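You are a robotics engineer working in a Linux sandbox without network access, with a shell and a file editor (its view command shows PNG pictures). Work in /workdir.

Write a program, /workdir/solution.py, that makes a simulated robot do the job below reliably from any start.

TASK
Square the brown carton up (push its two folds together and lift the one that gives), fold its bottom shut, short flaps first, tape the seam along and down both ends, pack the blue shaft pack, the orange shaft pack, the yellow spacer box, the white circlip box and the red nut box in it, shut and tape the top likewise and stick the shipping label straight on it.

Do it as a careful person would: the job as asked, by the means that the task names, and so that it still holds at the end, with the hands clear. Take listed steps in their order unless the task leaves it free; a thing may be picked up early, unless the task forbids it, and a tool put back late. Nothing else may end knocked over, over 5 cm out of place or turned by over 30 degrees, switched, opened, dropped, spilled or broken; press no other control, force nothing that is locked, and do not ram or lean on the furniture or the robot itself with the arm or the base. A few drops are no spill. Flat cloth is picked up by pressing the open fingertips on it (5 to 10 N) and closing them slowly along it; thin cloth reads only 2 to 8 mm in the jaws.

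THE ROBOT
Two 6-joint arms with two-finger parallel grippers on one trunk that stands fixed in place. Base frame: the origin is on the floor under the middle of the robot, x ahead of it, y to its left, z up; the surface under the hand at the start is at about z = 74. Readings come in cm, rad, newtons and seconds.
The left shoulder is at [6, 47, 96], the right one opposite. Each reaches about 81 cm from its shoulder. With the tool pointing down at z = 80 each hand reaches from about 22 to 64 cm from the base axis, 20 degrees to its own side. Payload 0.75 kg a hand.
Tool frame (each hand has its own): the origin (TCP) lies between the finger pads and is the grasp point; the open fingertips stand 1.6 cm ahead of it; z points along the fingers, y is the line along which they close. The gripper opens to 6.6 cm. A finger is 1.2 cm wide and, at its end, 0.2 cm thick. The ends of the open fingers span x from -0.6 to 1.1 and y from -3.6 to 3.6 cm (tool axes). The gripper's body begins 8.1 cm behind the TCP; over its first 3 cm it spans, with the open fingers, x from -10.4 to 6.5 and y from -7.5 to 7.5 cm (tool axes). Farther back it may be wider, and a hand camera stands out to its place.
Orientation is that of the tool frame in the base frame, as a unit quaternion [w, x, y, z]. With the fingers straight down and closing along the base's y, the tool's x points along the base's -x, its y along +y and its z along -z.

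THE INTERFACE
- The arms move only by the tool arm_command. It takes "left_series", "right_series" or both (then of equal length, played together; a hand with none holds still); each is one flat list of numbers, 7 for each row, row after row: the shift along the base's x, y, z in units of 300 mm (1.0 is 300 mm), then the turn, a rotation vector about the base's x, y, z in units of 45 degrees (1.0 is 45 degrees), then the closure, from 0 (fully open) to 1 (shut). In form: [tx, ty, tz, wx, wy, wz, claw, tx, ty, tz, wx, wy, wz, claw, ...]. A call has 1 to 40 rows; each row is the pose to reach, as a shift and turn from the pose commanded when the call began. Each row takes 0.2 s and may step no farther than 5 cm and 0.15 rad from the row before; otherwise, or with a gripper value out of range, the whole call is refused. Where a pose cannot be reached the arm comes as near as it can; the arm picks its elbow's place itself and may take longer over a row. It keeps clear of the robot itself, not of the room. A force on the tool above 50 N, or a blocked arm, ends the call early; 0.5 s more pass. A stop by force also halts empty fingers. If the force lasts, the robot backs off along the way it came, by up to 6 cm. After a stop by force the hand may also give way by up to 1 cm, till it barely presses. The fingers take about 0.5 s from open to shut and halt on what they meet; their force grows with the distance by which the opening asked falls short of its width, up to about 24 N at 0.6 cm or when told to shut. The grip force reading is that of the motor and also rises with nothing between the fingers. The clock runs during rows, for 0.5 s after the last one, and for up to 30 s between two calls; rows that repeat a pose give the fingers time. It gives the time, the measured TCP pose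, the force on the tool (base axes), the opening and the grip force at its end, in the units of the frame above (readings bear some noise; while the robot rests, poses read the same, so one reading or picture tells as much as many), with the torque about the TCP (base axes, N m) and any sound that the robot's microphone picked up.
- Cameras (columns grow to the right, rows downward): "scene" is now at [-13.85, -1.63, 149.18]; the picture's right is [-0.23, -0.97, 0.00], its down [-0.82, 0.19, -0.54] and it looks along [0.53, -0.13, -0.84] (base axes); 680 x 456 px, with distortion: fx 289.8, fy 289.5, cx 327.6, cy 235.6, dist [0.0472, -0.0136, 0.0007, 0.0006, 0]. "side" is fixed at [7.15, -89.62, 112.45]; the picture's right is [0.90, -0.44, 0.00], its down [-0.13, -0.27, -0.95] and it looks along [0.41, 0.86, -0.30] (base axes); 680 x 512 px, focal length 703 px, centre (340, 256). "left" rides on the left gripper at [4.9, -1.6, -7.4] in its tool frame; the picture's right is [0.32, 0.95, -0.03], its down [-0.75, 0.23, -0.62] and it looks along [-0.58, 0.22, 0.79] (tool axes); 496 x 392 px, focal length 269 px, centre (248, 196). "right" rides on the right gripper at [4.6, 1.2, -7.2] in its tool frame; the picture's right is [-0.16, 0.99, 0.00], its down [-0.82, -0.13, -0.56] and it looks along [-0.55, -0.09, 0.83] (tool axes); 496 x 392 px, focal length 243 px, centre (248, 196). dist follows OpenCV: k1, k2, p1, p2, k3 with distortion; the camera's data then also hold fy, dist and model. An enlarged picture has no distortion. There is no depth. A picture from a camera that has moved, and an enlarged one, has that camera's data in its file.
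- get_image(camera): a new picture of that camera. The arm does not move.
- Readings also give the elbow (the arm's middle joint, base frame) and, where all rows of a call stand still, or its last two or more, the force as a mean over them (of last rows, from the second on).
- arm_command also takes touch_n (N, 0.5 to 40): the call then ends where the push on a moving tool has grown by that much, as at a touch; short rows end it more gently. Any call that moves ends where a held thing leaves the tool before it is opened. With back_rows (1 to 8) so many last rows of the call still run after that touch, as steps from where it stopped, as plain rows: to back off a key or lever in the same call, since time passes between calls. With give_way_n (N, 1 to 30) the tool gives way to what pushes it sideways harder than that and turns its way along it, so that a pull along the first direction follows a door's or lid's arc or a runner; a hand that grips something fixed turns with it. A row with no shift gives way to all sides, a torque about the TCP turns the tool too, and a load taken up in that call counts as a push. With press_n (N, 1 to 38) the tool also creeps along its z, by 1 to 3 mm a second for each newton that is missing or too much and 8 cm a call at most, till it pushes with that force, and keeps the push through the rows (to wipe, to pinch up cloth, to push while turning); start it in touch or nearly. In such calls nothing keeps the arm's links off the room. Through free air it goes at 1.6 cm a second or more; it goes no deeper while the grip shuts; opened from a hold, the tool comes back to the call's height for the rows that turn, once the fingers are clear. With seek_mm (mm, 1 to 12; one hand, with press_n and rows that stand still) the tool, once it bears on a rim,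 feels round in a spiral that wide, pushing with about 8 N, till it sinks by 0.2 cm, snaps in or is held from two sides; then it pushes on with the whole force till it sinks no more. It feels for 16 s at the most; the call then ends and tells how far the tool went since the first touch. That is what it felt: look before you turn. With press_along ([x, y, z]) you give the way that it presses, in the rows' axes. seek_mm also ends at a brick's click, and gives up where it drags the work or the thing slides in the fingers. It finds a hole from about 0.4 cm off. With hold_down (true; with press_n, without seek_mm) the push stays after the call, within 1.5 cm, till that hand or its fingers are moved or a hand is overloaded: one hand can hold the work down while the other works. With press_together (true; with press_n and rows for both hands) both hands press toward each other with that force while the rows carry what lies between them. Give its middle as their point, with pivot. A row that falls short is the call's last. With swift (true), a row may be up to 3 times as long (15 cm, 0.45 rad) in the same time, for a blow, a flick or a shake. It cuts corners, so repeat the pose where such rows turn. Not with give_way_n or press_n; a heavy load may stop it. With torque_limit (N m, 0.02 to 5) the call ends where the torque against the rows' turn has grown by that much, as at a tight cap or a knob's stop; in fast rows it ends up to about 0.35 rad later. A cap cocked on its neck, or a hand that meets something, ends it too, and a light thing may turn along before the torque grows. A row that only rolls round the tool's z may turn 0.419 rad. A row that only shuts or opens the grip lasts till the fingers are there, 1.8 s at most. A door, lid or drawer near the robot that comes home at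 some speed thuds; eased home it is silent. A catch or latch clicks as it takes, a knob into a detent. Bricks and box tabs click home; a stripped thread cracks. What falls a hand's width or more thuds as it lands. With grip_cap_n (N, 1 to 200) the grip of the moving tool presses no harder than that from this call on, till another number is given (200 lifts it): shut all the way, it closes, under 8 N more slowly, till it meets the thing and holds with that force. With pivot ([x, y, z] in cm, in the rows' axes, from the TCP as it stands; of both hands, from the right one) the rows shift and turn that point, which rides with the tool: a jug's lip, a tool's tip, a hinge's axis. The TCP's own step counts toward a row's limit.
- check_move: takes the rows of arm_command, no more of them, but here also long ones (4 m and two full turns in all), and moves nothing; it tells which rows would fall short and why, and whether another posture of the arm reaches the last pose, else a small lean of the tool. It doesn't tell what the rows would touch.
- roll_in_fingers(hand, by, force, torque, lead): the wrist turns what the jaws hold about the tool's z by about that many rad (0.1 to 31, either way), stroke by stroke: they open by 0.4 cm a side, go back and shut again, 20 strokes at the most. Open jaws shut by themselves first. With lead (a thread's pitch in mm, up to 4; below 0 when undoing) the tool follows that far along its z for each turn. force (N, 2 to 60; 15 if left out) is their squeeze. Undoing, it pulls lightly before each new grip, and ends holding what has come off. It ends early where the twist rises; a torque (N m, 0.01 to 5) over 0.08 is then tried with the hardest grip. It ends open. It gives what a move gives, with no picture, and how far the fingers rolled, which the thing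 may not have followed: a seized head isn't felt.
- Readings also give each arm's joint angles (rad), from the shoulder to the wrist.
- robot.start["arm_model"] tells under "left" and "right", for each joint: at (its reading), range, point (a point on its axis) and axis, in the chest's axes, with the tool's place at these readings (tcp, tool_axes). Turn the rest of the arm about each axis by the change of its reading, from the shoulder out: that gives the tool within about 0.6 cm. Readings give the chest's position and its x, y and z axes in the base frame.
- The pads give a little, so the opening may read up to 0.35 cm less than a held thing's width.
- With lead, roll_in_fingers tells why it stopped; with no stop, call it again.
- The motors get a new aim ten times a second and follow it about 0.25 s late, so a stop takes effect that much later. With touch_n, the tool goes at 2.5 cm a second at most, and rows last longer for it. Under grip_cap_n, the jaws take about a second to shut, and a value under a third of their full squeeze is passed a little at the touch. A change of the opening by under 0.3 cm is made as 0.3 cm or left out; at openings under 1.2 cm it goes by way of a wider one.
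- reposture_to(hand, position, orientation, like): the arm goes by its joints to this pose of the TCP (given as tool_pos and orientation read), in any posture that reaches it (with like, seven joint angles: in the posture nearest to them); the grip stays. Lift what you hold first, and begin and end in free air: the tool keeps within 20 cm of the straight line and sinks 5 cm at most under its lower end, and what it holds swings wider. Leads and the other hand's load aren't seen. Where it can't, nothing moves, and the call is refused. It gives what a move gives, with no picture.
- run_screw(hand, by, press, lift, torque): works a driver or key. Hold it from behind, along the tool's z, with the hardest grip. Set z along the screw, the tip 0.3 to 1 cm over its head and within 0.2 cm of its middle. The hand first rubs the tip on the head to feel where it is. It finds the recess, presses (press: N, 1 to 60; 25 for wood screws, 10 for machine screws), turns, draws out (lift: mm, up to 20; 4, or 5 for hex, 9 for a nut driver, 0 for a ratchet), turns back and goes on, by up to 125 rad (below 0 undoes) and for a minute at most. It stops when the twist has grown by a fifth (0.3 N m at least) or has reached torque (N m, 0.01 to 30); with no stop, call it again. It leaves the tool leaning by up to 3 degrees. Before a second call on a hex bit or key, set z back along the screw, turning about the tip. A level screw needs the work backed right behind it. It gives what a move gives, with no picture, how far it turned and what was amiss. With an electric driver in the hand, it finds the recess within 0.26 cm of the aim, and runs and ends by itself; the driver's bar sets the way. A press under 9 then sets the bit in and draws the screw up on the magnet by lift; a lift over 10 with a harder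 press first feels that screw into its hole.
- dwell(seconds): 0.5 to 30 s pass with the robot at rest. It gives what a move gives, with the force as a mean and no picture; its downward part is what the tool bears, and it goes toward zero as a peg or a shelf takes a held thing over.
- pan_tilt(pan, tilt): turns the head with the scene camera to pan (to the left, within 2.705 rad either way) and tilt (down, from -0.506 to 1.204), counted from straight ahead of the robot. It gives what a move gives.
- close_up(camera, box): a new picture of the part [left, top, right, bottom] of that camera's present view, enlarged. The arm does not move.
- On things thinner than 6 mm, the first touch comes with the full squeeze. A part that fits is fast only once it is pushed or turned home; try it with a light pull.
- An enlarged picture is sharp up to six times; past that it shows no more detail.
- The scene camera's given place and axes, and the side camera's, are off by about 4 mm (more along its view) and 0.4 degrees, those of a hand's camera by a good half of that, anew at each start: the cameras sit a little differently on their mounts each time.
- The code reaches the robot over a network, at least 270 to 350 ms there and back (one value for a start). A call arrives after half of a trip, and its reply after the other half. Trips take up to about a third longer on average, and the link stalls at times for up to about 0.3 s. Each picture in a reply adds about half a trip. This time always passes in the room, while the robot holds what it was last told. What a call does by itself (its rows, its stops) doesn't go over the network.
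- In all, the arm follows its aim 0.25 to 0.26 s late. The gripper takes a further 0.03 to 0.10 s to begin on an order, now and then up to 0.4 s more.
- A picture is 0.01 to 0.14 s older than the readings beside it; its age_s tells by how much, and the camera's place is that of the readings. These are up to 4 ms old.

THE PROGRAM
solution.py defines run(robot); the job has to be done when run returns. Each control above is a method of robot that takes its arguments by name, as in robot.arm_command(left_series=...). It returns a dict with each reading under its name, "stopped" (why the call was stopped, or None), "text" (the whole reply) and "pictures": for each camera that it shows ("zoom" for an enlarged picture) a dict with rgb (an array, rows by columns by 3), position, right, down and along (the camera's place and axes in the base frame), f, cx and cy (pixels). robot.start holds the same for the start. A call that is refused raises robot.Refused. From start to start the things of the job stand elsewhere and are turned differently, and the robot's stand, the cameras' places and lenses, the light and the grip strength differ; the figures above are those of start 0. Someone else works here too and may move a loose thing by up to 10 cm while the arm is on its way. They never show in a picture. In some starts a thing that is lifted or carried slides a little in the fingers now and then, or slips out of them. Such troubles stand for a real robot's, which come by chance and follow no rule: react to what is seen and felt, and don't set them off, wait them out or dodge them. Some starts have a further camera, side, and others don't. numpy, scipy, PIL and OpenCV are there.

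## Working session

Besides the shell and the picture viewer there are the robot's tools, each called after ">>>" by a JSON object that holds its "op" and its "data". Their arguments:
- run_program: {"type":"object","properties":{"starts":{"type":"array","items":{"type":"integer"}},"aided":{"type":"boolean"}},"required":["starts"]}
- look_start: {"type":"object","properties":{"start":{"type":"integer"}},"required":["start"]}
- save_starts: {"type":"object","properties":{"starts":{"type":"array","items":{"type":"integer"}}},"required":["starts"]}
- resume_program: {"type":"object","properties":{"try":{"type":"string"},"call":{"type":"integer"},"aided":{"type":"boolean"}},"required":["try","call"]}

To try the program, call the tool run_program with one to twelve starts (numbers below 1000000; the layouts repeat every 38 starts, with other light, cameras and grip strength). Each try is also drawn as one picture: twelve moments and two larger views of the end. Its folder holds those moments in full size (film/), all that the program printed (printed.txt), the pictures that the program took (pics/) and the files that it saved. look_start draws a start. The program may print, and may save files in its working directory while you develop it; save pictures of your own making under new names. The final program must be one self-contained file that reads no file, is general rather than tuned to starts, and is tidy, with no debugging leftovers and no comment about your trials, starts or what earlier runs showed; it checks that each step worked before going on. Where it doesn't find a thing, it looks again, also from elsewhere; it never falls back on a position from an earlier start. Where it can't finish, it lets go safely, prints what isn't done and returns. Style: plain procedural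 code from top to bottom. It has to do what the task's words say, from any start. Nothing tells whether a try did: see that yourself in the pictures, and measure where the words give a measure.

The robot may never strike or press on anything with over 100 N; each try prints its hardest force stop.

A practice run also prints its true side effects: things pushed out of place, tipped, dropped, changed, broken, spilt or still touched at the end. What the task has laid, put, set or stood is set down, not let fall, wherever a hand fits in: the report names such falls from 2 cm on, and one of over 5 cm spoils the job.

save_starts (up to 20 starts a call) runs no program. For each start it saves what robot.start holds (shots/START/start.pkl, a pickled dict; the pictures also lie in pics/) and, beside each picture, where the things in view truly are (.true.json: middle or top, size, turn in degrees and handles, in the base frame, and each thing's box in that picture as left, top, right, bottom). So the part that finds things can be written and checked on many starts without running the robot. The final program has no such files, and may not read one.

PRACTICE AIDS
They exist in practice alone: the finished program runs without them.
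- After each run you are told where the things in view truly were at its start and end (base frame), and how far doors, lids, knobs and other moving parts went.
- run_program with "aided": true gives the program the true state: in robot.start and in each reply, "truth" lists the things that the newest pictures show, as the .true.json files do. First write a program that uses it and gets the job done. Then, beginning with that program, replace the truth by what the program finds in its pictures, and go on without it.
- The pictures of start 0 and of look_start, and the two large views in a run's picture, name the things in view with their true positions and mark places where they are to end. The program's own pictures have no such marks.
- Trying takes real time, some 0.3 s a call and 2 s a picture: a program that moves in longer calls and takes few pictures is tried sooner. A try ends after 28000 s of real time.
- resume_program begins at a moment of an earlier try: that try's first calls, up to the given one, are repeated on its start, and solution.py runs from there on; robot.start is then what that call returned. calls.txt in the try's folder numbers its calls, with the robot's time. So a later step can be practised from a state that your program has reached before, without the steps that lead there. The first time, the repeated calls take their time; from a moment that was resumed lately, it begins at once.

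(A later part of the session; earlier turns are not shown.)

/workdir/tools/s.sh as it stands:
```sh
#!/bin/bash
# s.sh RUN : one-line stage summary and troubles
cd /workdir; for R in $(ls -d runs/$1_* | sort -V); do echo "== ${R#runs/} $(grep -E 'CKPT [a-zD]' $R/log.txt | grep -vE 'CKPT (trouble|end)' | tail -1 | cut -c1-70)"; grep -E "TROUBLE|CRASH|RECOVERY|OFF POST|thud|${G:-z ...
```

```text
truly, at the end (base frame, cm): brown carton middle [44.9, -12.0, 79.7], turned -52.0 degrees; blue shaft pack middle [35.8, -18.8, 76.6], turned -51.0 degrees; brown carton inside top [38.5, -17.0, 75.3], turned -52.0 degrees; orange shaft pack middle [40.5, -15.4, 76.6], turned 128.0 degrees; yellow spacer box middle [33.3, -10.3, 80.0], turned 127.0 degrees; white circlip box middle [38.6, -17.1, 80.0], turned -52.0 degrees; red nut box middle [43.8, -24.0, 80.0], turned -53.0 degrees; shipping label middle [41.6, -14.9, 85.0], turned -142.0 degrees
truly, parts that move: brown carton left wall turns from 90 (shut) to 0 (open) degrees: 2 at the start, 2 to 99.6 on the way, 91.6 at the end; brown carton front bottom flap turns from 90 (shut) to 0 (open) degrees: 0 at the start, 0 to 90.3 on the way, 90 at the end; brown carton left bottom flap turns from 90 (shut) to 0 (open) degrees: 0 at the start, -15.5 to 104 on the way, 89.7 at the end; brown carton front top flap turns from 90 (shut) to 0 (open) degrees: 0 at the start, -9.2 to 90.3 on the way, 90.3 at the end; brown carton left top flap turns from 90 (shut) to 0 (open) degrees: 0 at the start, -15.4 to 102.8 on the way, 90 at the end; brown carton back wall turns from 90 (shut) to 0 (open) degrees: 178 at the start, 45 to 178 on the way, 88.4 at the end; brown carton back bottom flap turns from 90 (shut) to 0 (open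) degrees: 0 at the start, 0 to 90.3 on the way, 90 at the end; brown carton back top flap turns from 90 (shut) to 0 (open) degrees: 0 at the start, -9.4 to 90.3 on the way, 90.1 at the end

start 9: the program ran to its end; ended at 1647 s after 718 calls; force stops 0; side effects: none; picture: runs/105_start9/film.png
truly, at the start (base frame, cm): brown carton middle [44.7, 4.1, 74.8], turned -97.0 degrees; blue shaft pack middle [65.1, 14.7, 75.8], turned -92.0 degrees; brown carton inside top [40.3, 4.7, 83.0], turned -97.0 degrees; orange shaft pack middle [65.3, -16.9, 75.8], turned -92.0 degrees; yellow spacer box middle [43.5, 27.1, 76.3], turned 31.0 degrees; white circlip box middle [44.1, 39.6, 76.3], turned 73.0 degrees; red nut box middle [53.8, 29.4, 76.3], turned 66.0 degrees; shipping label middle [64.6, 38.2, 81.9], turned -81.0 degrees; brown carton back bottom flap middle [33.5, -10.6, 75.7], turned to 0.0 degrees (shut 90.0, open 0.0); brown carton front bottom flap middle [35.6, 5.3, 74.8], turned to 0.0 degrees (shut 90.0, open 0.0); brown carton back wall middle [42.6, -11.8, 75.7], turned to 178.0 degrees (shut 90.0, open 0.0); brown carton left bottom flap middle [36.7, 10.7, 75.5], turned to 0.0 degrees (shut 90.0, open 0.0); brown carton left wall middle [45.4, 9.6, 75.5], turned to 2.0 degrees (shut 90.0, open 0.0); brown carton right bottom flap middle [33.2, -16.1, 75.1], turned to -0.0 degrees (shut 90.0, open 0.0); brown carton right wall middle [41.9, -17.2, 75.1], turned to 2.0 degrees (shut 90.0, open 0.0); brown carton back top flap middle [51.7, -12.9, 75.7], turned to 0.0 degrees (shut 90.0, open 0.0)
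truly, at the end (base frame, cm): brown carton middle [44.7, -10.0, 79.8], turned -49.0 degrees; blue shaft pack middle [36.1, -16.8, 76.7], turned -49.0 degrees; brown carton inside top [38.5, -15.3, 75.4], turned -49.0 degrees; orange shaft pack middle [40.5, -13.5, 76.7], turned -47.0 degrees; yellow spacer box middle [44.1, -21.8, 80.0], turned 131.0 degrees; white circlip box middle [33.0, -8.7, 80.0], turned -49.0 degrees; red nut box middle [38.3, -15.5, 80.0], turned -50.0 degrees; shipping label middle [41.1, -12.7, 85.1], turned -138.0 degrees
truly, parts that move: brown carton back bottom flap turns from 90 (shut) to 0 (open) degrees: 0 at the start, -0.1 to 90.3 on the way, 90 at the end; brown carton front bottom flap turns from 90 (shut) to 0 (open) degrees: 0 at the start, 0 to 90.3 on the way, 90 at the end; brown carton back wall turns from 90 (shut) to 0 (open) degrees: 178 at the start, 45 to 178 on the way, 88.1 at the end; brown carton left bottom flap turns from 90 (shut) to 0 (open) degrees: 0 at the start, -14.5 to 102.2 on the way, 89.7 at the end; brown carton left wall turns from 90 (shut) to 0 (open) degrees: 2 at the start, 2 to 99.3 on the way, 91.9 at the end; brown carton right bottom flap turns from 90 (shut) to 0 (open) degrees: -0 at the start, -9.4 to 108.4 on the way, 89.7 at the end; brown carton right wall turns from 90 (shut) to 0 (open) degrees: 2 at the start, 2 to 135 on the way, 91.9 at the end; brown carton back top flap turns from 90 (shut) to 0 (open) degrees: 0 at the start, -9.3 to 90.3 on the way, 90.2 at the end

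start 11: the program ran to its end; ended at 1032 s after 465 calls; force stops 0; side effects: ct carton left bottom is still touched; ct carton back bottom is still touched; ct carton right bottom is still touched; ct carton front bottom is still touched; picture: runs/105_start11/film.png
truly, at the start (base frame, cm): brown carton middle [38.9, -7.7, 74.3], turned -100.0 degrees; blue shaft pack middle [60.5, -25.2, 75.3], turned -102.0 degrees; brown carton inside top [34.5, -6.9, 82.5], turned -100.0 degrees; orange shaft pack middle [56.6, -3.4, 75.3], turned -100.0 degrees; yellow spacer box middle [35.9, 28.7, 75.8], turned 153.0 degrees; white circlip box middle [49.7, 10.0, 75.9], turned -41.0 degrees; red nut box middle [65.8, 12.0, 75.8], turned -27.0 degrees; shipping label middle [54.2, 23.1, 81.5], turned -100.0 degrees; brown carton back bottom flap middle [27.1, -21.8, 75.3], turned to 0.0 degrees (shut 90.0, open 0.0); brown carton back wall middle [36.1, -23.4, 75.3], turned to 178.0 degrees (shut 90.0, open 0.0); brown carton front bottom flap middle [29.9, -6.1, 74.3], turned to 0.0 degrees (shut 90.0, open 0.0); brown carton left bottom flap middle [31.2, -0.7, 75.0], turned to 0.0 degrees (shut 90.0, open 0.0); brown carton left wall middle [39.9, -2.2, 75.0], turned to 2.0 degrees (shut 90.0, open 0.0); brown carton back top flap middle [45.1, -25.0, 75.3], turned to 0.0 degrees (shut 90.0, open 0.0); brown carton front top flap middle [47.9, -9.3, 74.3], turned to 0.0 degrees (shut 90.0, open 0.0); brown carton left top flap middle [48.5, -3.8, 75.0], turned to 0.0 degrees (shut 90.0, open 0.0)
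truly, at the end (base frame, cm): brown carton middle [31.1, -21.3, 87.3], turned -53.0 degrees; blue shaft pack middle [60.5, -25.2, 75.3], turned -102.0 degrees; brown carton inside top [37.6, -16.4, 91.7], turned -53.0 degrees; orange shaft pack middle [56.8, -3.4, 75.3], turned -99.0 degrees; yellow spacer box middle [35.9, 28.7, 75.8], turned 153.0 degrees; white circlip box middle [29.6, 22.2, 75.8], turned 60.0 degrees; red nut box middle [44.0, 33.9, 75.8], turned -60.0 degrees; shipping label middle [53.8, 23.1, 81.5], turned -103.0 degrees; brown carton left bottom flap middle [31.8, -8.6, 91.7], turned to 93.2 degrees (shut 90.0, open 0.0); brown carton right bottom flap middle [43.4, -24.0, 91.7], turned to 93.0 degrees (shut 90.0, open 0.0); brown carton left wall middle [29.4, -5.4, 87.3], turned to 90.5 degrees (shut 90.0, open 0.0); brown carton right wall middle [45.9, -27.3, 87.3], turned to 90.5 degrees (shut 90.0, open 0.0); brown carton front bottom flap middle [34.1, -19.1, 94.0], turned to 66.2 degrees (shut 90.0, open 0.0); brown carton back bottom flap middle [41.0, -13.7, 93.6], turned to 72.3 degrees (shut 90.0, open 0.0); brown carton back wall middle [44.1, -11.3, 87.3], turned to 89.5 degrees (shut 90.0, open 0.0); brown carton left top flap middle [29.3, -5.4, 78.5], turned to -0.0 degrees (shut 90.0, open 0.0)
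truly, parts that move: brown carton back bottom flap turns from 90 (shut) to 0 (open) degrees: 0 at the start, 0 to 74.9 on the way, 72.3 at the end; brown carton back wall turns from 90 (shut) to 0 (open) degrees: 178 at the start, 45 to 178 on the way, 89.5 at the end; brown carton front bottom flap turns from 90 (shut) to 0 (open) degrees: 0 at the start, 0 to 72.7 on the way, 66.2 at the end; brown carton left bottom flap turns from 90 (shut) to 0 (open) degrees: 0 at the start, -14.7 to 105.1 on the way, 93.2 at the end; brown carton left wall turns from 90 (shut) to 0 (open) degrees: 2 at the start, 2 to 98.8 on the way, 90.5 at the end; brown carton back top flap turns from 90 (shut) to 0 (open) degrees: 0 at the start, 0 to 10.7 on the way, 1.2 at the end; brown carton front top flap turns from 90 (shut) to 0 (open) degrees: 0 at the start, -5.3 to 1.3 on the way, 0.3 at the end; brown carton left top flap turns from 90 (shut) to 0 (open) degrees: 0 at the start, 0 to 0 on the way, -0 at the end
Trouble in making room: the fingers do not get round the red nut box.
Trouble in making room: the fingers do not get round the red nut box.
Trouble in making room: the fingers do not get round the red nut box.
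Trouble in shutting and taping its bottom: the long flaps do not come over the short ones.
Trouble in shutting and taping its bottom: the long flaps do not come over the short ones.
Trouble in shutting and taping its bottom: the long flaps do not come over the short ones.

start 12: the program ran to its end; ended at 1102 s after 510 calls; force stops 0; side effects: ct gun is still touched; picture: runs/105_start12/film.png
truly, at the start (base frame, cm): brown carton middle [41.9, -8.7, 74.7], turned -103.0 degrees; blue shaft pack middle [56.8, -33.9, 75.7], turned 77.0 degrees; brown carton inside top [37.5, -7.7, 82.9], turned -103.0 degrees; orange shaft pack middle [61.0, -3.9, 75.7], turned 74.0 degrees; yellow spacer box middle [48.1, 18.1, 76.2], turned -107.0 degrees; white circlip box middle [31.9, 14.9, 76.2], turned -102.0 degrees; red nut box middle [39.8, 29.0, 76.2], turned -145.0 degrees; shipping label middle [58.9, 21.2, 81.9], turned -103.0 degrees; brown carton back wall middle [38.2, -24.3, 75.7], turned to 178.0 degrees (shut 90.0, open 0.0); brown carton back bottom flap middle [29.3, -22.2, 75.7], turned to 0.0 degrees (shut 90.0, open 0.0); brown carton back top flap middle [47.1, -26.4, 75.7], turned to 0.0 degrees (shut 90.0, open 0.0); brown carton front bottom flap middle [33.0, -6.6, 74.7], turned to 0.0 degrees (shut 90.0, open 0.0); brown carton left wall middle [43.1, -3.4, 75.4], turned to 2.0 degrees (shut 90.0, open 0.0); brown carton front top flap middle [50.8, -10.8, 74.7], turned to 0.0 degrees (shut 90.0, open 0.0); brown carton left bottom flap middle [34.6, -1.4, 75.4], turned to 0.0 degrees (shut 90.0, open 0.0); brown carton left top flap middle [51.7, -5.4, 75.4], turned to 0.0 degrees (shut 90.0, open 0.0)
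truly, at the end (base frame, cm): brown carton middle [30.8, -19.8, 87.7], turned -62.0 degrees; blue shaft pack middle [56.8, -33.9, 75.7], turned 77.0 degrees; brown carton inside top [38.0, -16.0, 92.2], turned -62.0 degrees; orange shaft pack middle [61.0, -3.9, 75.7], turned 74.0 degrees; yellow spacer box middle [44.1, 20.3, 76.2], turned 1.0 degrees; white circlip box middle [48.6, 33.3, 76.2], turned 120.0 degrees; red nut box middle [39.8, 29.0, 76.2], turned -145.0 degrees; shipping label middle [58.9, 21.2, 81.9], turned -103.0 degrees; red tape gun middle [31.3, -47.8, 86.0], turned -61.0 degrees; brown carton right wall middle [44.3, -27.8, 87.7], turned to 92.2 degrees (shut 90.0, open 0.0); brown carton right top flap middle [44.3, -27.8, 79.0], turned to 0.0 degrees (shut 90.0, open 0.0); brown carton front top flap middle [30.8, -19.8, 78.6], turned to 0.0 degrees (shut 90.0, open 0.0); brown carton right bottom flap middle [42.2, -24.3, 92.4], turned to 89.7 degrees (shut 90.0, open 0.0); brown carton front bottom flap middle [34.4, -17.9, 92.8], turned to 90.0 degrees (shut 90.0, open 0.0); brown carton back bottom flap middle [41.4, -13.5, 92.8], turned to 90.0 degrees (shut 90.0, open 0.0); brown carton back wall middle [45.0, -11.6, 87.7], turned to 87.8 degrees (shut 90.0, open 0.0)
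truly, parts that move: brown carton back wall turns from 90 (shut) to 0 (open) degrees: 178 at the start, 45 to 178 on the way, 87.8 at the end; brown carton back bottom flap turns from 90 (shut) to 0 (open) degrees: 0 at the start, 0 to 90.3 on the way, 90 at the end; brown carton back top flap turns from 90 (shut) to 0 (open) degrees: 0 at the start, -1.5 to 7.7 on the way, 1.5 at the end; brown carton front bottom flap turns from 90 (shut) to 0 (open) degrees: 0 at the start, 0 to 90.3 on the way, 90 at the end; brown carton left wall turns from 90 (shut) to 0 (open) degrees: 2 at the start, 2 to 97.6 on the way, 92.2 at the end; brown carton front top flap turns from 90 (shut) to 0 (open) degrees: 0 at the start, -4.4 to 1.1 on the way, 0 at the end; brown carton left bottom flap turns from 90 (shut) to 0 (open) degrees: 0 at the start, -14.1 to 102 on the way, 89.7 at the end; brown carton left top flap turns from 90 (shut) to 0 (open) degrees: 0 at the start, 0 to 0 on the way, -0 at the end
Trouble in shutting and taping its bottom: the long flaps do not come over the short ones.
Trouble in shutting and taping its bottom: the long flaps do not come over the short ones.
Trouble in shutting and taping its bottom: the long flaps do not come over the short ones.
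Trouble in shutting and taping its bottom: the long flaps do not come over the short ones.
Trouble in taking the gun: stopped in row 10 (right hand): the held thing left the tool; the commanded pose is now the measured one.
Trouble in shutting and taping its bottom: the right arm does not reach.
While clearing the hands: right hand out of reach, approached as far as the arm can: row 2 (row 2: the arm would meet the robot's body; short by 1.1 cm and 0.0 rad).
While clearing the hands: right hand out of reach, approached as far as the arm can: row 2 (row 2: the arm would meet the robot's body; short by 1.0 cm and 0.0 rad).
Not done: shutting and taping its bottom, bringing it to the packing place, turning it over, spreading its flaps, packing the blue shaft pack, packing the orange shaft pack, packing the yellow spacer box, packing the white circlip box, packing the red nut box, bringing it back to the taping place, shutting and taping its top, putting the tape gun back, sticking the label on.

start 13: the program ran to its end; ended at 1606 s after 735 calls; force stops 0; side effects: none; picture: runs/105_start13/film.png
truly, at the start (base frame, cm): brown carton middle [41.9, -8.0, 73.9], turned -89.0 degrees; blue shaft pack middle [61.2, 15.3, 74.9], turned -100.0 degrees; brown carton inside top [37.4, -8.1, 82.1], turned -89.0 degrees; orange shaft pack middle [62.0, -18.4, 74.9], turned 91.0 degrees; yellow spacer box middle [29.4, 11.2, 75.6], turned 25.0 degrees; white circlip box middle [35.4, 31.5, 75.5], turned -34.0 degrees; red nut box middle [38.9, 17.2, 75.5], turned -65.0 degrees; shipping label middle [47.7, 28.5, 81.1], turned -88.0 degrees; brown carton front bottom flap middle [32.8, -8.2, 73.9], turned to 0.0 degrees (shut 90.0, open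 0.0); brown carton left bottom flap middle [33.0, -2.7, 74.6], turned to 0.0 degrees (shut 90.0, open 0.0); brown carton back bottom flap middle [33.2, -24.2, 74.9], turned to 0.0 degrees (shut 90.0, open 0.0); label feeder middle [50.3, 28.6, 77.3], turned -88.0 degrees; brown carton left wall middle [41.8, -2.4, 74.6], turned to 2.0 degrees (shut 90.0, open 0.0); brown carton back wall middle [42.3, -23.9, 74.9], turned to 178.0 degrees (shut 90.0, open 0.0); brown carton right bottom flap middle [33.7, -29.7, 74.2], turned to -0.0 degrees (shut 90.0, open 0.0); brown carton front top flap middle [51.0, -7.7, 73.9], turned to 0.0 degrees (shut 90.0, open 0.0)
truly, at the end (base frame, cm): brown carton middle [44.5, -12.2, 79.0], turned -53.0 degrees; blue shaft pack middle [39.9, -15.6, 75.9], turned -53.0 degrees; brown carton inside top [38.0, -17.1, 74.5], turned -53.0 degrees; orange shaft pack middle [36.0, -18.7, 75.9], turned 128.0 degrees; yellow spacer box middle [38.1, -17.3, 79.2], turned 128.0 degrees; white circlip box middle [43.3, -24.4, 79.2], turned -53.0 degrees; red nut box middle [33.0, -10.6, 79.2], turned -52.0 degrees; shipping label middle [41.0, -14.7, 84.2], turned -142.0 degrees
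truly, parts that move: brown carton front bottom flap turns from 90 (shut) to 0 (open) degrees: 0 at the start, -0.1 to 90.3 on the way, 90 at the end; brown carton left bottom flap turns from 90 (shut) to 0 (open) degrees: 0 at the start, -16.6 to 104.6 on the way, 89.7 at the end; brown carton back bottom flap turns from 90 (shut) to 0 (open) degrees: 0 at the start, -0.3 to 90.3 on the way, 90 at the end; brown carton left wall turns from 90 (shut) to 0 (open) degrees: 2 at the start, 2 to 98.6 on the way, 89.6 at the end; brown carton back wall turns from 90 (shut) to 0 (open) degrees: 178 at the start, 45 to 178 on the way, 90.4 at the end; brown carton right bottom flap turns from 90 (shut) to 0 (open) degrees: -0 at the start, -10.8 to 109.3 on the way, 89.7 at the end; brown carton front top flap turns from 90 (shut) to 0 (open) degrees: 0 at the start, -9.6 to 90.3 on the way, 90.2 at the end; brown carton left top flap turns from 90 (shut) to 0 (open) degrees: 0 at the start, -15.4 to 103.5 on the way, 89.9 at the end
Trouble in making room: stopped in row 4 (left hand): the held thing left the tool; the commanded pose is now the measured one.
Trouble in making room: stopped in row 20 (left hand): the held thing left the tool; the commanded pose is now the measured one.

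start 14: the program ran to its end; ended at 1584 s after 709 calls; force stops 0; side effects: none; picture: runs/105_start14/film.png
truly, at the start (base frame, cm): brown carton middle [45.3, -5.0, 73.4], turned -94.0 degrees; blue shaft pack middle [61.6, 8.1, 74.4], turned -77.0 degrees; brown carton inside top [40.8, -4.7, 81.6], turned -94.0 degrees; orange shaft pack middle [65.4, -22.2, 74.4], turned -82.0 degrees; yellow spacer box middle [42.4, 28.3, 75.0], turned -28.0 degrees; white circlip box middle [39.8, 38.7, 75.0], turned -16.0 degrees; red nut box middle [29.1, 29.7, 75.0], turned 133.0 degrees; shipping label middle [63.6, 29.4, 80.5], turned -68.0 degrees; brown carton front bottom flap middle [36.1, -4.4, 73.4], turned to 0.0 degrees (shut 90.0, open 0.0); brown carton back wall middle [44.2, -20.9, 74.3], turned to 178.0 degrees (shut 90.0, open 0.0); brown carton back bottom flap middle [35.1, -20.3, 74.3], turned to 0.0 degrees (shut 90.0, open 0.0); brown carton left bottom flap middle [36.9, 1.1, 74.1], turned to 0.0 degrees (shut 90.0, open 0.0); brown carton left wall middle [45.6, 0.5, 74.1], turned to 2.0 degrees (shut 90.0, open 0.0); brown carton front top flap middle [54.4, -5.6, 73.4], turned to 0.0 degrees (shut 90.0, open 0.0); brown carton back top flap middle [53.4, -21.5, 74.3], turned to 0.0 degrees (shut 90.0, open 0.0); brown carton right bottom flap middle [35.2, -25.9, 73.7], turned to -0.0 degrees (shut 90.0, open 0.0)
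truly, at the end (base frame, cm): brown carton middle [44.2, -12.0, 78.4], turned -52.0 degrees; blue shaft pack middle [35.4, -18.6, 75.3], turned -53.0 degrees; brown carton inside top [37.7, -17.1, 74.0], turned -52.0 degrees; orange shaft pack middle [39.7, -15.2, 75.3], turned 127.0 degrees; yellow spacer box middle [43.0, -23.7, 78.7], turned -52.0 degrees; white circlip box middle [32.6, -10.3, 78.7], turned -53.0 degrees; red nut box middle [37.6, -17.2, 78.7], turned 127.0 degrees; shipping label middle [40.7, -14.7, 83.7], turned -141.0 degrees
truly, parts that move: brown carton front bottom flap turns from 90 (shut) to 0 (open) degrees: 0 at the start, -0.2 to 90.3 on the way, 90 at the end; brown carton back wall turns from 90 (shut) to 0 (open) degrees: 178 at the start, 45 to 178 on the way, 88.8 at the end; brown carton back bottom flap turns from 90 (shut) to 0 (open) degrees: 0 at the start, -0.4 to 90.3 on the way, 90 at the end; brown carton left bottom flap turns from 90 (shut) to 0 (open) degrees: 0 at the start, -14.4 to 101.6 on the way, 89.7 at the end; brown carton left wall turns from 90 (shut) to 0 (open) degrees: 2 at the start, 2 to 99.3 on the way, 91.2 at the end; brown carton front top flap turns from 90 (shut) to 0 (open) degrees: 0 at the start, -9.6 to 90.3 on the way, 90.2 at the end; brown carton back top flap turns from 90 (shut) to 0 (open) degrees: 0 at the start, -9.3 to 90.3 on the way, 90.1 at the end; brown carton right bottom flap turns from 90 (shut) to 0 (open) degrees: -0 at the start, -10.2 to 110 on the way, 89.7 at the end
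Trouble in packing the white circlip box: the white circlip box was moved.
Trouble in packing the red nut box: stopped in row 5 (left hand): the held thing left the tool; the commanded pose is now the measured one.

start 16: the program ran to its end; ended at 976 s after 440 calls; force stops 0; side effects: none; picture: runs/105_start16/film.png
truly, at the start (base frame, cm): brown carton middle [39.2, -8.8, 74.1], turned -98.0 degrees; blue shaft pack middle [53.8, -28.6, 75.1], turned 76.0 degrees; brown carton inside top [34.8, -8.2, 82.2], turned -98.0 degrees; orange shaft pack middle [56.3, -2.2, 75.1], turned 97.0 degrees; yellow spacer box middle [40.4, 16.8, 75.7], turned -105.0 degrees; white circlip box middle [30.8, 16.8, 75.7], turned -12.0 degrees; red nut box middle [33.7, 31.6, 75.7], turned 114.0 degrees; shipping label middle [51.4, 27.3, 81.2], turned -106.0 degrees; brown carton front bottom flap middle [30.2, -7.5, 74.1], turned to 0.0 degrees (shut 90.0, open 0.0); brown carton left bottom flap middle [31.3, -2.1, 74.7], turned to 0.0 degrees (shut 90.0, open 0.0); brown carton left wall middle [40.0, -3.3, 74.7], turned to 2.0 degrees (shut 90.0, open 0.0); brown carton back bottom flap middle [28.0, -23.4, 75.0], turned to 0.0 degrees (shut 90.0, open 0.0); brown carton back wall middle [37.1, -24.6, 75.0], turned to 178.0 degrees (shut 90.0, open 0.0); brown carton left top flap middle [48.6, -4.5, 74.7], turned to 0.0 degrees (shut 90.0, open 0.0); label feeder middle [53.9, 26.6, 77.4], turned -106.0 degrees; brown carton front top flap middle [48.3, -10.0, 74.1], turned to 0.0 degrees (shut 90.0, open 0.0)
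truly, at the end (base frame, cm): brown carton middle [28.4, -20.6, 87.0], turned -55.0 degrees; blue shaft pack middle [53.8, -28.6, 75.1], turned 76.0 degrees; brown carton inside top [35.1, -15.9, 91.5], turned -55.0 degrees; orange shaft pack middle [56.4, -2.2, 75.1], turned 97.0 degrees; yellow spacer box middle [29.3, 22.0, 75.7], turned 120.0 degrees; white circlip box middle [25.6, 28.5, 75.7], turned -60.0 degrees; red nut box middle [33.7, 31.6, 75.7], turned 114.0 degrees; shipping label middle [51.4, 27.3, 81.2], turned -106.0 degrees; brown carton right bottom flap middle [40.6, -23.7, 92.0], turned to 86.5 degrees (shut 90.0, open 0.0); red tape gun middle [34.8, -53.5, 76.6], turned 62.0 degrees; brown carton front bottom flap middle [30.7, -19.0, 95.1], turned to 42.8 degrees (shut 90.0, open 0.0)
truly, parts that move: brown carton front bottom flap turns from 90 (shut) to 0 (open) degrees: 0 at the start, 0 to 75.1 on the way, 42.8 at the end; brown carton left bottom flap turns from 90 (shut) to 0 (open) degrees: 0 at the start, -15 to 102.9 on the way, 86.6 at the end; brown carton left wall turns from 90 (shut) to 0 (open) degrees: 2 at the start, 2 to 98.1 on the way, 90 at the end; brown carton back bottom flap turns from 90 (shut) to 0 (open) degrees: 0 at the start, 0 to 77.9 on the way, 43.8 at the end; brown carton back wall turns from 90 (shut) to 0 (open) degrees: 178 at the start, 45 to 178 on the way, 90 at the end; brown carton left top flap turns from 90 (shut) to 0 (open) degrees: 0 at the start, 0 to 0 on the way, -0 at the end; brown carton front top flap turns from 90 (shut) to 0 (open) degrees: 0 at the start, -3.1 to 3 on the way, -3.1 at the end; brown carton back top flap turns from 90 (shut) to 0 (open) degrees: 0 at the start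, -1.8 to 5.7 on the way, 1.3 at the end
Trouble in shutting and taping its bottom: the long flaps do not come over the short ones.
Trouble in shutting and taping its bottom: the long flaps do not come over the short ones.
Trouble in shutting and taping its bottom: the flaps do not go down.
Trouble in shutting and taping its bottom: stopped in row 9 (left hand): the arm was blocked (hand on something outside); the commanded pose is now the measured one.
Trouble in shutting and taping its bottom: the long flaps do not come over the short ones.
Not done: shutting and taping its bottom, bringing it to the packing place, turning it over, spreading its flaps, packing the blue shaft pack, packing the orange shaft pack, packing the yellow spacer box, packing the white circlip box, packing the red nut box, bringing it back to the taping place, shutting and taping its top, putting the tape gun back, sticking the label on.

start 25: the program ran to its end; ended at 544 s after 263 calls; force stops 0; side effects: none; picture: runs/105_start25/film.png
truly, at the start (base frame, cm): brown carton middle [41.4, -7.2, 75.1], turned -65.0 degrees; blue shaft pack middle [70.2, -19.3, 76.2], turned 103.0 degrees; brown carton inside top [37.4, -9.1, 83.3], turned -65.0 degrees; orange shaft pack middle [64.6, 9.0, 76.2], turned 129.0 degrees; yellow spacer box middle [33.1, 22.7, 76.8], turned -73.0 degrees; white circlip box middle [47.1, 17.5, 76.8], turned -128.0 degrees; red nut box middle [45.2, 27.7, 76.8], turned -94.0 degrees; shipping label middle [58.1, 30.2, 82.3], turned -57.0 degrees; brown carton left bottom flap middle [31.2, -5.9, 75.8], turned to 0.0 degrees (shut 90.0, open 0.0); brown carton front bottom flap middle [33.1, -11.0, 75.1], turned to 0.0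 degrees (shut 90.0, open 0.0); brown carton left wall middle [39.1, -2.2, 75.8], turned to 2.0 degrees (shut 90.0, open 0.0); brown carton left top flap middle [47.0, 1.5, 75.8], turned to 0.0 degrees (shut 90.0, open 0.0); brown carton front top flap middle [49.7, -3.4, 75.1], turned to 0.0 degrees (shut 90.0, open 0.0); brown carton back bottom flap middle [39.9, -25.5, 76.1], turned to 0.0 degrees (shut 90.0, open 0.0); brown carton back wall middle [48.2, -21.7, 76.1], turned to 178.0 degrees (shut 90.0, open 0.0); brown carton back top flap middle [56.4, -17.9, 76.1], turned to 0.0 degrees (shut 90.0, open 0.0)
truly, at the end (base frame, cm): brown carton middle [44.4, -14.7, 75.1], turned -59.0 degrees; blue shaft pack middle [70.2, -19.3, 76.2], turned 103.0 degrees; brown carton inside top [40.6, -17.0, 83.3], turned -59.0 degrees; orange shaft pack middle [64.6, 9.0, 76.2], turned 129.0 degrees; yellow spacer box middle [33.1, 22.7, 76.8], turned -73.0 degrees; white circlip box middle [27.6, 32.2, 76.8], turned 90.0 degrees; red nut box middle [45.2, 27.7, 76.8], turned -94.0 degrees; shipping label middle [58.1, 30.2, 82.3], turned -57.0 degrees; brown carton right bottom flap middle [44.0, -30.9, 83.3], turned to -0.0 degrees (shut 90.0, open 0.0); brown carton back bottom flap middle [36.5, -19.4, 91.5], turned to 0.0 degrees (shut 90.0, open 0.0)
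truly, parts that move: brown carton left bottom flap turns from 90 (shut) to 0 (open) degrees: 0 at the start, 0 to 0 on the way, 0 at the end; brown carton front bottom flap turns from 90 (shut) to 0 (open) degrees: 0 at the start, 0 to 0.1 on the way, 0.1 at the end; brown carton left wall turns from 90 (shut) to 0 (open) degrees: 2 at the start, 2 to 97.3 on the way, 95.9 at the end; brown carton left top flap turns from 90 (shut) to 0 (open) degrees: 0 at the start, 0 to 0 on the way, 0 at the end; brown carton front top flap turns from 90 (shut) to 0 (open) degrees: 0 at the start, 0 to 0.4 on the way, 0.4 at the end; brown carton back bottom flap turns from 90 (shut) to 0 (open) degrees: 0 at the start, 0 to 0 on the way, 0 at the end; brown carton back wall turns from 90 (shut) to 0 (open) degrees: 178 at the start, 45 to 178 on the way, 89.6 at the end; brown carton back top flap turns from 90 (shut) to 0 (open) degrees: 0 at the start, 0 to 0 on the way, 0 at the end
Trouble in standing it on its top: the left hand has no room.
Trouble in standing it on its top: the left hand has no room.
Trouble in standing it on its top: the left hand has no room.
Trouble in standing it on its top: the left hand has no room.
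Trouble in standing it on its top: the left hand has no room.
Not done: standing it on its top, laying the tape gun ready, bringing the carton to the taping place, shutting and taping its bottom, bringing it to the packing place, turning it over, spreading its flaps, packing the blue shaft pack, packing the orange shaft pack, packing the yellow spacer box, packing the white circlip box, packing the red nut box, bringing it back to the taping place, shutting and taping its top, putting the tape gun back, sticking the label on.

start 26: the program ran to its end; ended at 1827 s after 777 calls; force stops 0; side effects: none; picture: runs/105_start26/film.png
truly, at the start (base frame, cm): blue shaft pack middle [66.0, -14.9, 75.8], turned 107.0 degrees; brown carton inside top [35.0, -7.1, 82.9], turned -94.0 degrees; orange shaft pack middle [66.0, 17.5, 75.8], turned 0.0 degrees; yellow spacer box middle [42.8, 18.3, 76.4], turned -54.0 degrees; white circlip box middle [48.0, 26.4, 76.4], turned 93.0 degrees; red nut box middle [32.9, 30.2, 76.4], turned 121.0 degrees; shipping label middle [58.0, 26.8, 81.9], turned -82.0 degrees; brown carton front bottom flap middle [30.3, -6.8, 74.7], turned to 0.0 degrees (shut 90.0, open 0.0); label feeder middle [60.5, 27.2, 78.1], turned -82.0 degrees; brown carton left bottom flap middle [31.1, -1.3, 75.4], turned to 0.0 degrees (shut 90.0, open 0.0); brown carton left wall middle [39.8, -1.9, 75.4], turned to 2.0 degrees (shut 90.0, open 0.0); brown carton back bottom flap middle [29.3, -22.7, 75.7], turned to 0.0 degrees (shut 90.0, open 0.0); brown carton back wall middle [38.4, -23.3, 75.7], turned to 178.0 degrees (shut 90.0, open 0.0); brown carton front top flap middle [48.5, -8.0, 74.7], turned to 0.0 degrees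 (shut 90.0, open 0.0); brown carton left top flap middle [48.5, -2.4, 75.4], turned to 0.0 degrees (shut 90.0, open 0.0); brown carton back top flap middle [47.5, -23.9, 75.7], turned to 0.0 degrees (shut 90.0, open 0.0)
truly, at the end (base frame, cm): brown carton middle [44.0, -11.6, 79.8], turned -52.0 degrees; blue shaft pack middle [39.8, -15.1, 76.7], turned 128.0 degrees; brown carton inside top [37.6, -16.7, 75.3], turned -52.0 degrees; orange shaft pack middle [35.3, -18.3, 76.7], turned -50.0 degrees; yellow spacer box middle [43.1, -23.6, 80.1], turned 128.0 degrees; white circlip box middle [32.5, -9.9, 80.1], turned -51.0 degrees; red nut box middle [37.5, -17.0, 80.1], turned -52.0 degrees; shipping label middle [40.2, -14.1, 85.1], turned -141.0 degrees
truly, parts that move: brown carton front bottom flap turns from 90 (shut) to 0 (open) degrees: 0 at the start, 0 to 90.3 on the way, 90 at the end; brown carton left bottom flap turns from 90 (shut) to 0 (open) degrees: 0 at the start, -16.2 to 104.3 on the way, 89.7 at the end; brown carton left wall turns from 90 (shut) to 0 (open) degrees: 2 at the start, 2 to 99.8 on the way, 90.6 at the end; brown carton back bottom flap turns from 90 (shut) to 0 (open) degrees: 0 at the start, 0 to 90.3 on the way, 90 at the end; brown carton back wall turns from 90 (shut) to 0 (open) degrees: 178 at the start, 45 to 178 on the way, 89.4 at the end; brown carton front top flap turns from 90 (shut) to 0 (open) degrees: 0 at the start, -9.8 to 90.3 on the way, 90.2 at the end; brown carton left top flap turns from 90 (shut) to 0 (open) degrees: 0 at the start, -15.4 to 104.2 on the way, 89.9 at the end; brown carton back top flap turns from 90 (shut) to 0 (open) degrees: 0 at the start, -9.7 to 90.3 on the way, 90.1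 at the end
```

```bash
cd /workdir && G='RETRY' W=230 tools/s.sh 105
```

```text
== 105_start0 699 CKPT DONE t 1614.30 cpu 85.75
== 105_start4 797 CKPT DONE t 1797.80 cpu 92.89
538 TROUBLE the white circlip box is not in the jaws (pack:2393 take:1715 grasp:1710 close_on:1698)
564 TROUBLE the white circlip box is not in the jaws (pack:2393 take:1715 grasp:1710 close_on:1698)
== 105_start6 248 CKPT shutting and taping its bottom t 545.70 cpu 53.10
269 TROUBLE the long flaps do not come over the short ones (seal:1980 fold_shut:1632 draw_long_flaps_over:1592)
314 TROUBLE the long flaps do not come over the short ones (seal:1980 fold_shut:1632 draw_long_flaps_over:1592)
362 TROUBLE the long flaps do not come over the short ones (seal:1980 fold_shut:1632 draw_long_flaps_over:1592)
383 TROUBLE the carton is not as expected (seal:1972 tape_on_top_and_left_end:1946 see_standing:1419 fit_carton:1196)
396 TROUBLE the carton is not as expected (seal:1972 tape_on_top_and_left_end:1946 see_standing:1419 fit_carton:1196)
== 105_start8 716 CKPT DONE t 1641.20 cpu 84.89
== 105_start9 718 CKPT DONE t 1645.00 cpu 91.83
== 105_start11 310 CKPT shutting and taping its bottom t 672.50 cpu 57.98
165 TROUBLE the fingers do not get round the red nut box (make_room:2346 clear_boxes:2338 move_aside:2316 take:1715 grasp:1710 close_on:1694)
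187 TROUBLE the fingers do not get round the red nut box (make_room:2346 clear_boxes:2338 move_aside:2316 take:1715 grasp:1710 close_on:1694)
209 TROUBLE the fingers do not get round the red nut box (make_room:2346 clear_boxes:2338 move_aside:2316 take:1715 grasp:1710 close_on:1694)
334 TROUBLE the long flaps do not come over the short ones (seal:1980 fold_shut:1632 draw_long_flaps_over:1592)
369 TROUBLE the long flaps do not come over the short ones (seal:1980 fold_shut:1632 draw_long_flaps_over:1592)
416 TROUBLE the long flaps do not come over the short ones (seal:1980 fold_shut:1632 draw_long_flaps_over:1592)
465 TROUBLE the long flaps do not come over the short ones (seal:1980 fold_shut:1632 draw_long_flaps_over:1592)
465 CRASH Trouble the long flaps do not come over the short ones (job:2688 run:2583 dev_trouble:2677 run:2579 seal:1980 fold_shut:1632 draw_long_flaps_over:1592)
== 105_start12 239 CKPT shutting and taping its bottom t 492.30 cpu 41.49
263 TROUBLE the long flaps do not come over the short ones (seal:1980 fold_shut:1632 draw_long_flaps_over:1592)
301 TROUBLE the long flaps do not come over the short ones (seal:1980 fold_shut:1632 draw_long_flaps_over:1592)
340 TROUBLE the long flaps do not come over the short ones (seal:1980 fold_shut:1632 draw_long_flaps_over:1592)
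351 OFF POSTURE left [ 1.13  0.36  1.7   1.61 -0.08 -3.08] [ 1.13  0.35  1.68 -1.37  0.09 -0.09]
384 TROUBLE the long flaps do not come over the short ones (seal:1980 fold_shut:1632 draw_long_flaps_over:1592)
395 OFF POSTURE left [ 1.13  0.35  1.7   1.6  -0.07 -3.08] [ 1.13  0.35  1.69 -1.36  0.07 -0.11]
396 OFF POSTURE left [ 1.13  0.3   1.69  1.61 -0.08 -3.08] [ 1.13  0.29  1.6  -0.54  0.17 -0.93]
459 RETRY stopped in row 10 (right hand): the held thing left the tool; the commanded pose is now the measured one
493 TROUBLE the right arm does not reach (seal:1983 run_tape:1913 roll_on:1894 move:491 eased_path:483)
499 RECOVERY right hand out of reach, approached as far as the arm can: row 2 (row 2: the arm would meet the robot's body; short by 1.1 cm and 0.0 rad)
508 RECOVERY right hand out of reach, approached as far as the arm can: row 2 (row 2: the arm would meet the robot's body; short by 1.0 cm and 0.0 rad)
== 105_start13 735 CKPT DONE t 1604.70 cpu 89.03
166 TROUBLE stopped in row 4 (left hand): the held thing left the tool; the commanded pose is now the measured one (make_room:2346 clear_boxes:2338 move_aside:2316 take:1722 move:492 follow:370 go_on_after:389)
194 TROUBLE stopped in row 20 (left hand): the held thing left the tool; the commanded pose is now the measured one (make_room:2346 clear_boxes:2338 move_aside:2317 put_down:1768 travel:571 travel_to_posture:560 follow:370 go_on_a
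527 OFF POSTURE left [ 0.44  0.15  2.57  0.85  0.01 -0.95] [ 0.44  0.15  2.57  1.64  0.02 -1.74]
531 OFF POSTURE left [ 0.45  0.24  2.51  2.44  0.02 -2.53] [ 0.44  0.23  2.52  2.1   0.02 -2.2 ]
== 105_start14 709 CKPT DONE t 1581.70 cpu 96.99
465 TROUBLE the white circlip box was moved (pack:2393 take:1715 grasp:1708 come_around:1661 check_unmoved:1654)
509 TROUBLE stopped in row 5 (left hand): the held thing left the tool; the commanded pose is now the measured one (pack:2398 travel:571 travel_to_posture:560 follow:370 go_on_after:389)
== 105_start16 231 CKPT shutting and taping its bottom t 492.50 cpu 51.14
252 TROUBLE the long flaps do not come over the short ones (seal:1980 fold_shut:1632 draw_long_flaps_over:1592)
288 TROUBLE the long flaps do not come over the short ones (seal:1980 fold_shut:1632 draw_long_flaps_over:1592)
300 OFF POSTURE left [ 1.07  0.14  1.91 -0.24  0.01 -1.1 ] [ 1.07  0.14  1.91 -2.19 -0.    0.84]
302 OFF POSTURE left [-0.2  -0.5   1.75  3.08 -1.3  -3.08] [-0.25 -0.5   1.75  0.    1.3   0.  ]
306 OFF POSTURE left [-0.2  -0.5   1.75  3.08 -1.3  -3.08] [-0.25 -0.5   1.75  0.    1.3   0.  ]
307 OFF POSTURE left [-0.2  -0.5   1.75  3.08 -1.3  -3.08] [-0.25 -0.5   1.75  0.    1.3   0.  ]
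310 OFF POSTURE left [ 1.08  0.14  2.28  3.08  0.55 -3.05] [ 1.1   0.14  2.28  0.   -0.55  0.04]
314 OFF POSTURE left [ 1.08  0.34  2.29  3.08  0.74 -3.06] [ 1.1   0.34  2.29  0.01 -0.75  0.03]
315 OFF POSTURE left [ 1.08  0.38  2.21  3.08  0.72 -3.07] [ 1.1   0.38  2.21  0.01 -0.71  0.03]
316 OFF POSTURE left [ 1.08  0.38  2.2   3.08  0.7  -3.06] [ 1.1   0.38  2.21  0.01 -0.71  0.03]
317 OFF POSTURE left [ 1.08  0.36  2.2   3.08  0.69 -3.05] [ 1.1   0.35  2.21  0.01 -0.69  0.03]
318 OFF POSTURE left [ 1.09  0.36  2.18  3.08  0.68 -3.05] [ 1.3   0.46  1.99  0.68 -0.66 -0.39]
320 OFF POSTURE left [ 1.09  0.36  2.18  3.08  0.68 -3.05] [ 1.3   0.49  1.99  0.66 -0.67 -0.37]
321 OFF POSTURE left [ 1.09  0.36  2.18  3.08  0.68 -3.05] [ 1.3   0.49  1.99  0.66 -0.67 -0.37]
322 OFF POSTURE left [ 1.09  0.36  2.18  3.08  0.68 -3.05] [ 1.33  0.25  2.07  0.85 -0.57 -0.57]
324 OFF POSTURE left [ 0.95  0.13  2.1   2.24  0.16 -3.07] [ 0.98  0.13  2.14 -0.31 -0.22 -0.52]
328 OFF POSTURE left [ 0.98  0.36  1.8   2.25  0.12 -3.07] [ 0.99  0.37  1.82 -0.39 -0.14 -0.43]
329 OFF POSTURE left [ 0.98  0.36  1.8   2.26  0.12 -3.07] [ 0.99  0.37  1.82 -0.39 -0.14 -0.43]
330 OFF POSTURE left [ 1.05  0.35  1.78  1.74  0.03 -3.07] [ 1.04  0.36  1.8  -0.19 -0.1  -1.16]
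332 OFF POSTURE left [ 1.05  0.37  1.79  1.72  0.03 -3.08] [ 1.04  0.37  1.87 -0.07 -0.17 -1.29]
340 OFF POSTURE left [ 1.01  0.4   1.73  1.67  0.1  -3.08] [ 1.01  0.4   1.77 -0.75 -0.15 -0.66]
341 OFF POSTURE left [ 1.    0.39  1.75  1.67  0.11 -3.08] [ 0.98  0.18  2.1  -0.56 -0.24 -0.88]
344 TROUBLE the flaps do not go down (seal:1980 fold_shut:1634 press_long_flaps_down:1614)
346 OFF POSTURE left [ 1.    0.39  1.76  1.67  0.11 -3.08] [ 0.98  0.18  2.1  -0.56 -0.24 -0.88]
352 OFF POSTURE left [ 1.    0.38  1.76  1.67  0.11 -3.08] [ 0.98  0.18  2.1  -0.56 -0.24 -0.88]
353 OFF POSTURE left [ 1.    0.37  1.76  1.67  0.11 -3.08] [ 0.98  0.18  2.1  -0.56 -0.24 -0.88]
354 OFF POSTURE left [ 0.96  0.02  2.1   1.65  0.14 -3.08] [ 0.96  0.02  2.14 -1.   -0.17 -0.43]
355 OFF POSTURE left [-0.2  -0.5   1.76  3.08 -1.29 -3.08] [-0.25 -0.5   1.75  0.    1.3   0.  ]
359 OFF POSTURE left [-0.2  -0.5   1.76  3.08 -1.3  -3.08] [-0.25 -0.5   1.75  0.    1.3   0.  ]
360 OFF POSTURE left [-0.2  -0.5   1.76  3.08 -1.3  -3.08] [-0.25 -0.5   1.75  0.    1.3   0.  ]
363 OFF POSTURE left [ 1.06  0.13  2.3   3.08  0.56 -3.06] [ 1.06  0.14  2.3  -0.05 -0.56  0.07]
367 OFF POSTURE left [ 1.06  0.33  2.31  3.08  0.75 -3.07] [ 1.06  0.33  2.3  -0.03 -0.76  0.04]
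368 OFF POSTURE left [ 1.06  0.37  2.23  3.08  0.72 -3.07] [ 1.07  0.37  2.23 -0.02 -0.72  0.05]
369 OFF POSTURE left [ 1.06  0.37  2.22  3.08  0.71 -3.06] [ 1.07  0.37  2.23 -0.02 -0.72  0.05]
370 OFF POSTURE left [ 1.06  0.35  2.22  3.08  0.7  -3.06] [ 1.07  0.35  2.23 -0.03 -0.7   0.05]
371 OFF POSTURE left [ 1.07  0.36  2.18  3.08  0.67 -3.05] [ 1.3   0.46  1.99  0.68 -0.66 -0.39]
373 OFF POSTURE left [ 1.07  0.36  2.18  3.08  0.67 -3.05] [ 1.3   0.49  1.99  0.66 -0.67 -0.37]
374 OFF POSTURE left [ 1.07  0.36  2.18  3.08  0.67 -3.05] [ 1.3   0.49  1.99  0.66 -0.67 -0.37]
375 TROUBLE stopped in row 9 (left hand): the arm was blocked (hand on something outside); the commanded pose is now the measured one (seal:1979 carry_by_ends:2032 along:1448 move:492 follow:370 go_on_after:389)
422 TROUBLE the long flaps do not come over the short ones (seal:1980 fold_shut:1632 draw_long_flaps_over:1592)
== 105_start25 213 CKPT standing it on its top t 471.70 cpu 51.67
213 TROUBLE the left hand has no room (<lambda>:2563 carry_by_flaps:1482 come_to_carton:1434 <lambda>:1482 route_of:1480 roomiest:466)
223 TROUBLE the left hand has no room (<lambda>:2563 carry_by_flaps:1482 come_to_carton:1434 <lambda>:1482 route_of:1480 roomiest:466)
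233 TROUBLE the left hand has no room (<lambda>:2563 carry_by_flaps:1482 come_to_carton:1434 <lambda>:1482 route_of:1480 roomiest:466)
243 TROUBLE the left hand has no room (<lambda>:2563 carry_by_flaps:1482 come_to_carton:1434 <lambda>:1482 route_of:1480 roomiest:466)
253 TROUBLE the left hand has no room (<lambda>:2563 carry_by_flaps:1482 come_to_carton:1434 <lambda>:1482 route_of:1480 roomiest:466)
== 105_start26 777 CKPT DONE t 1825.20 cpu 118.31
```

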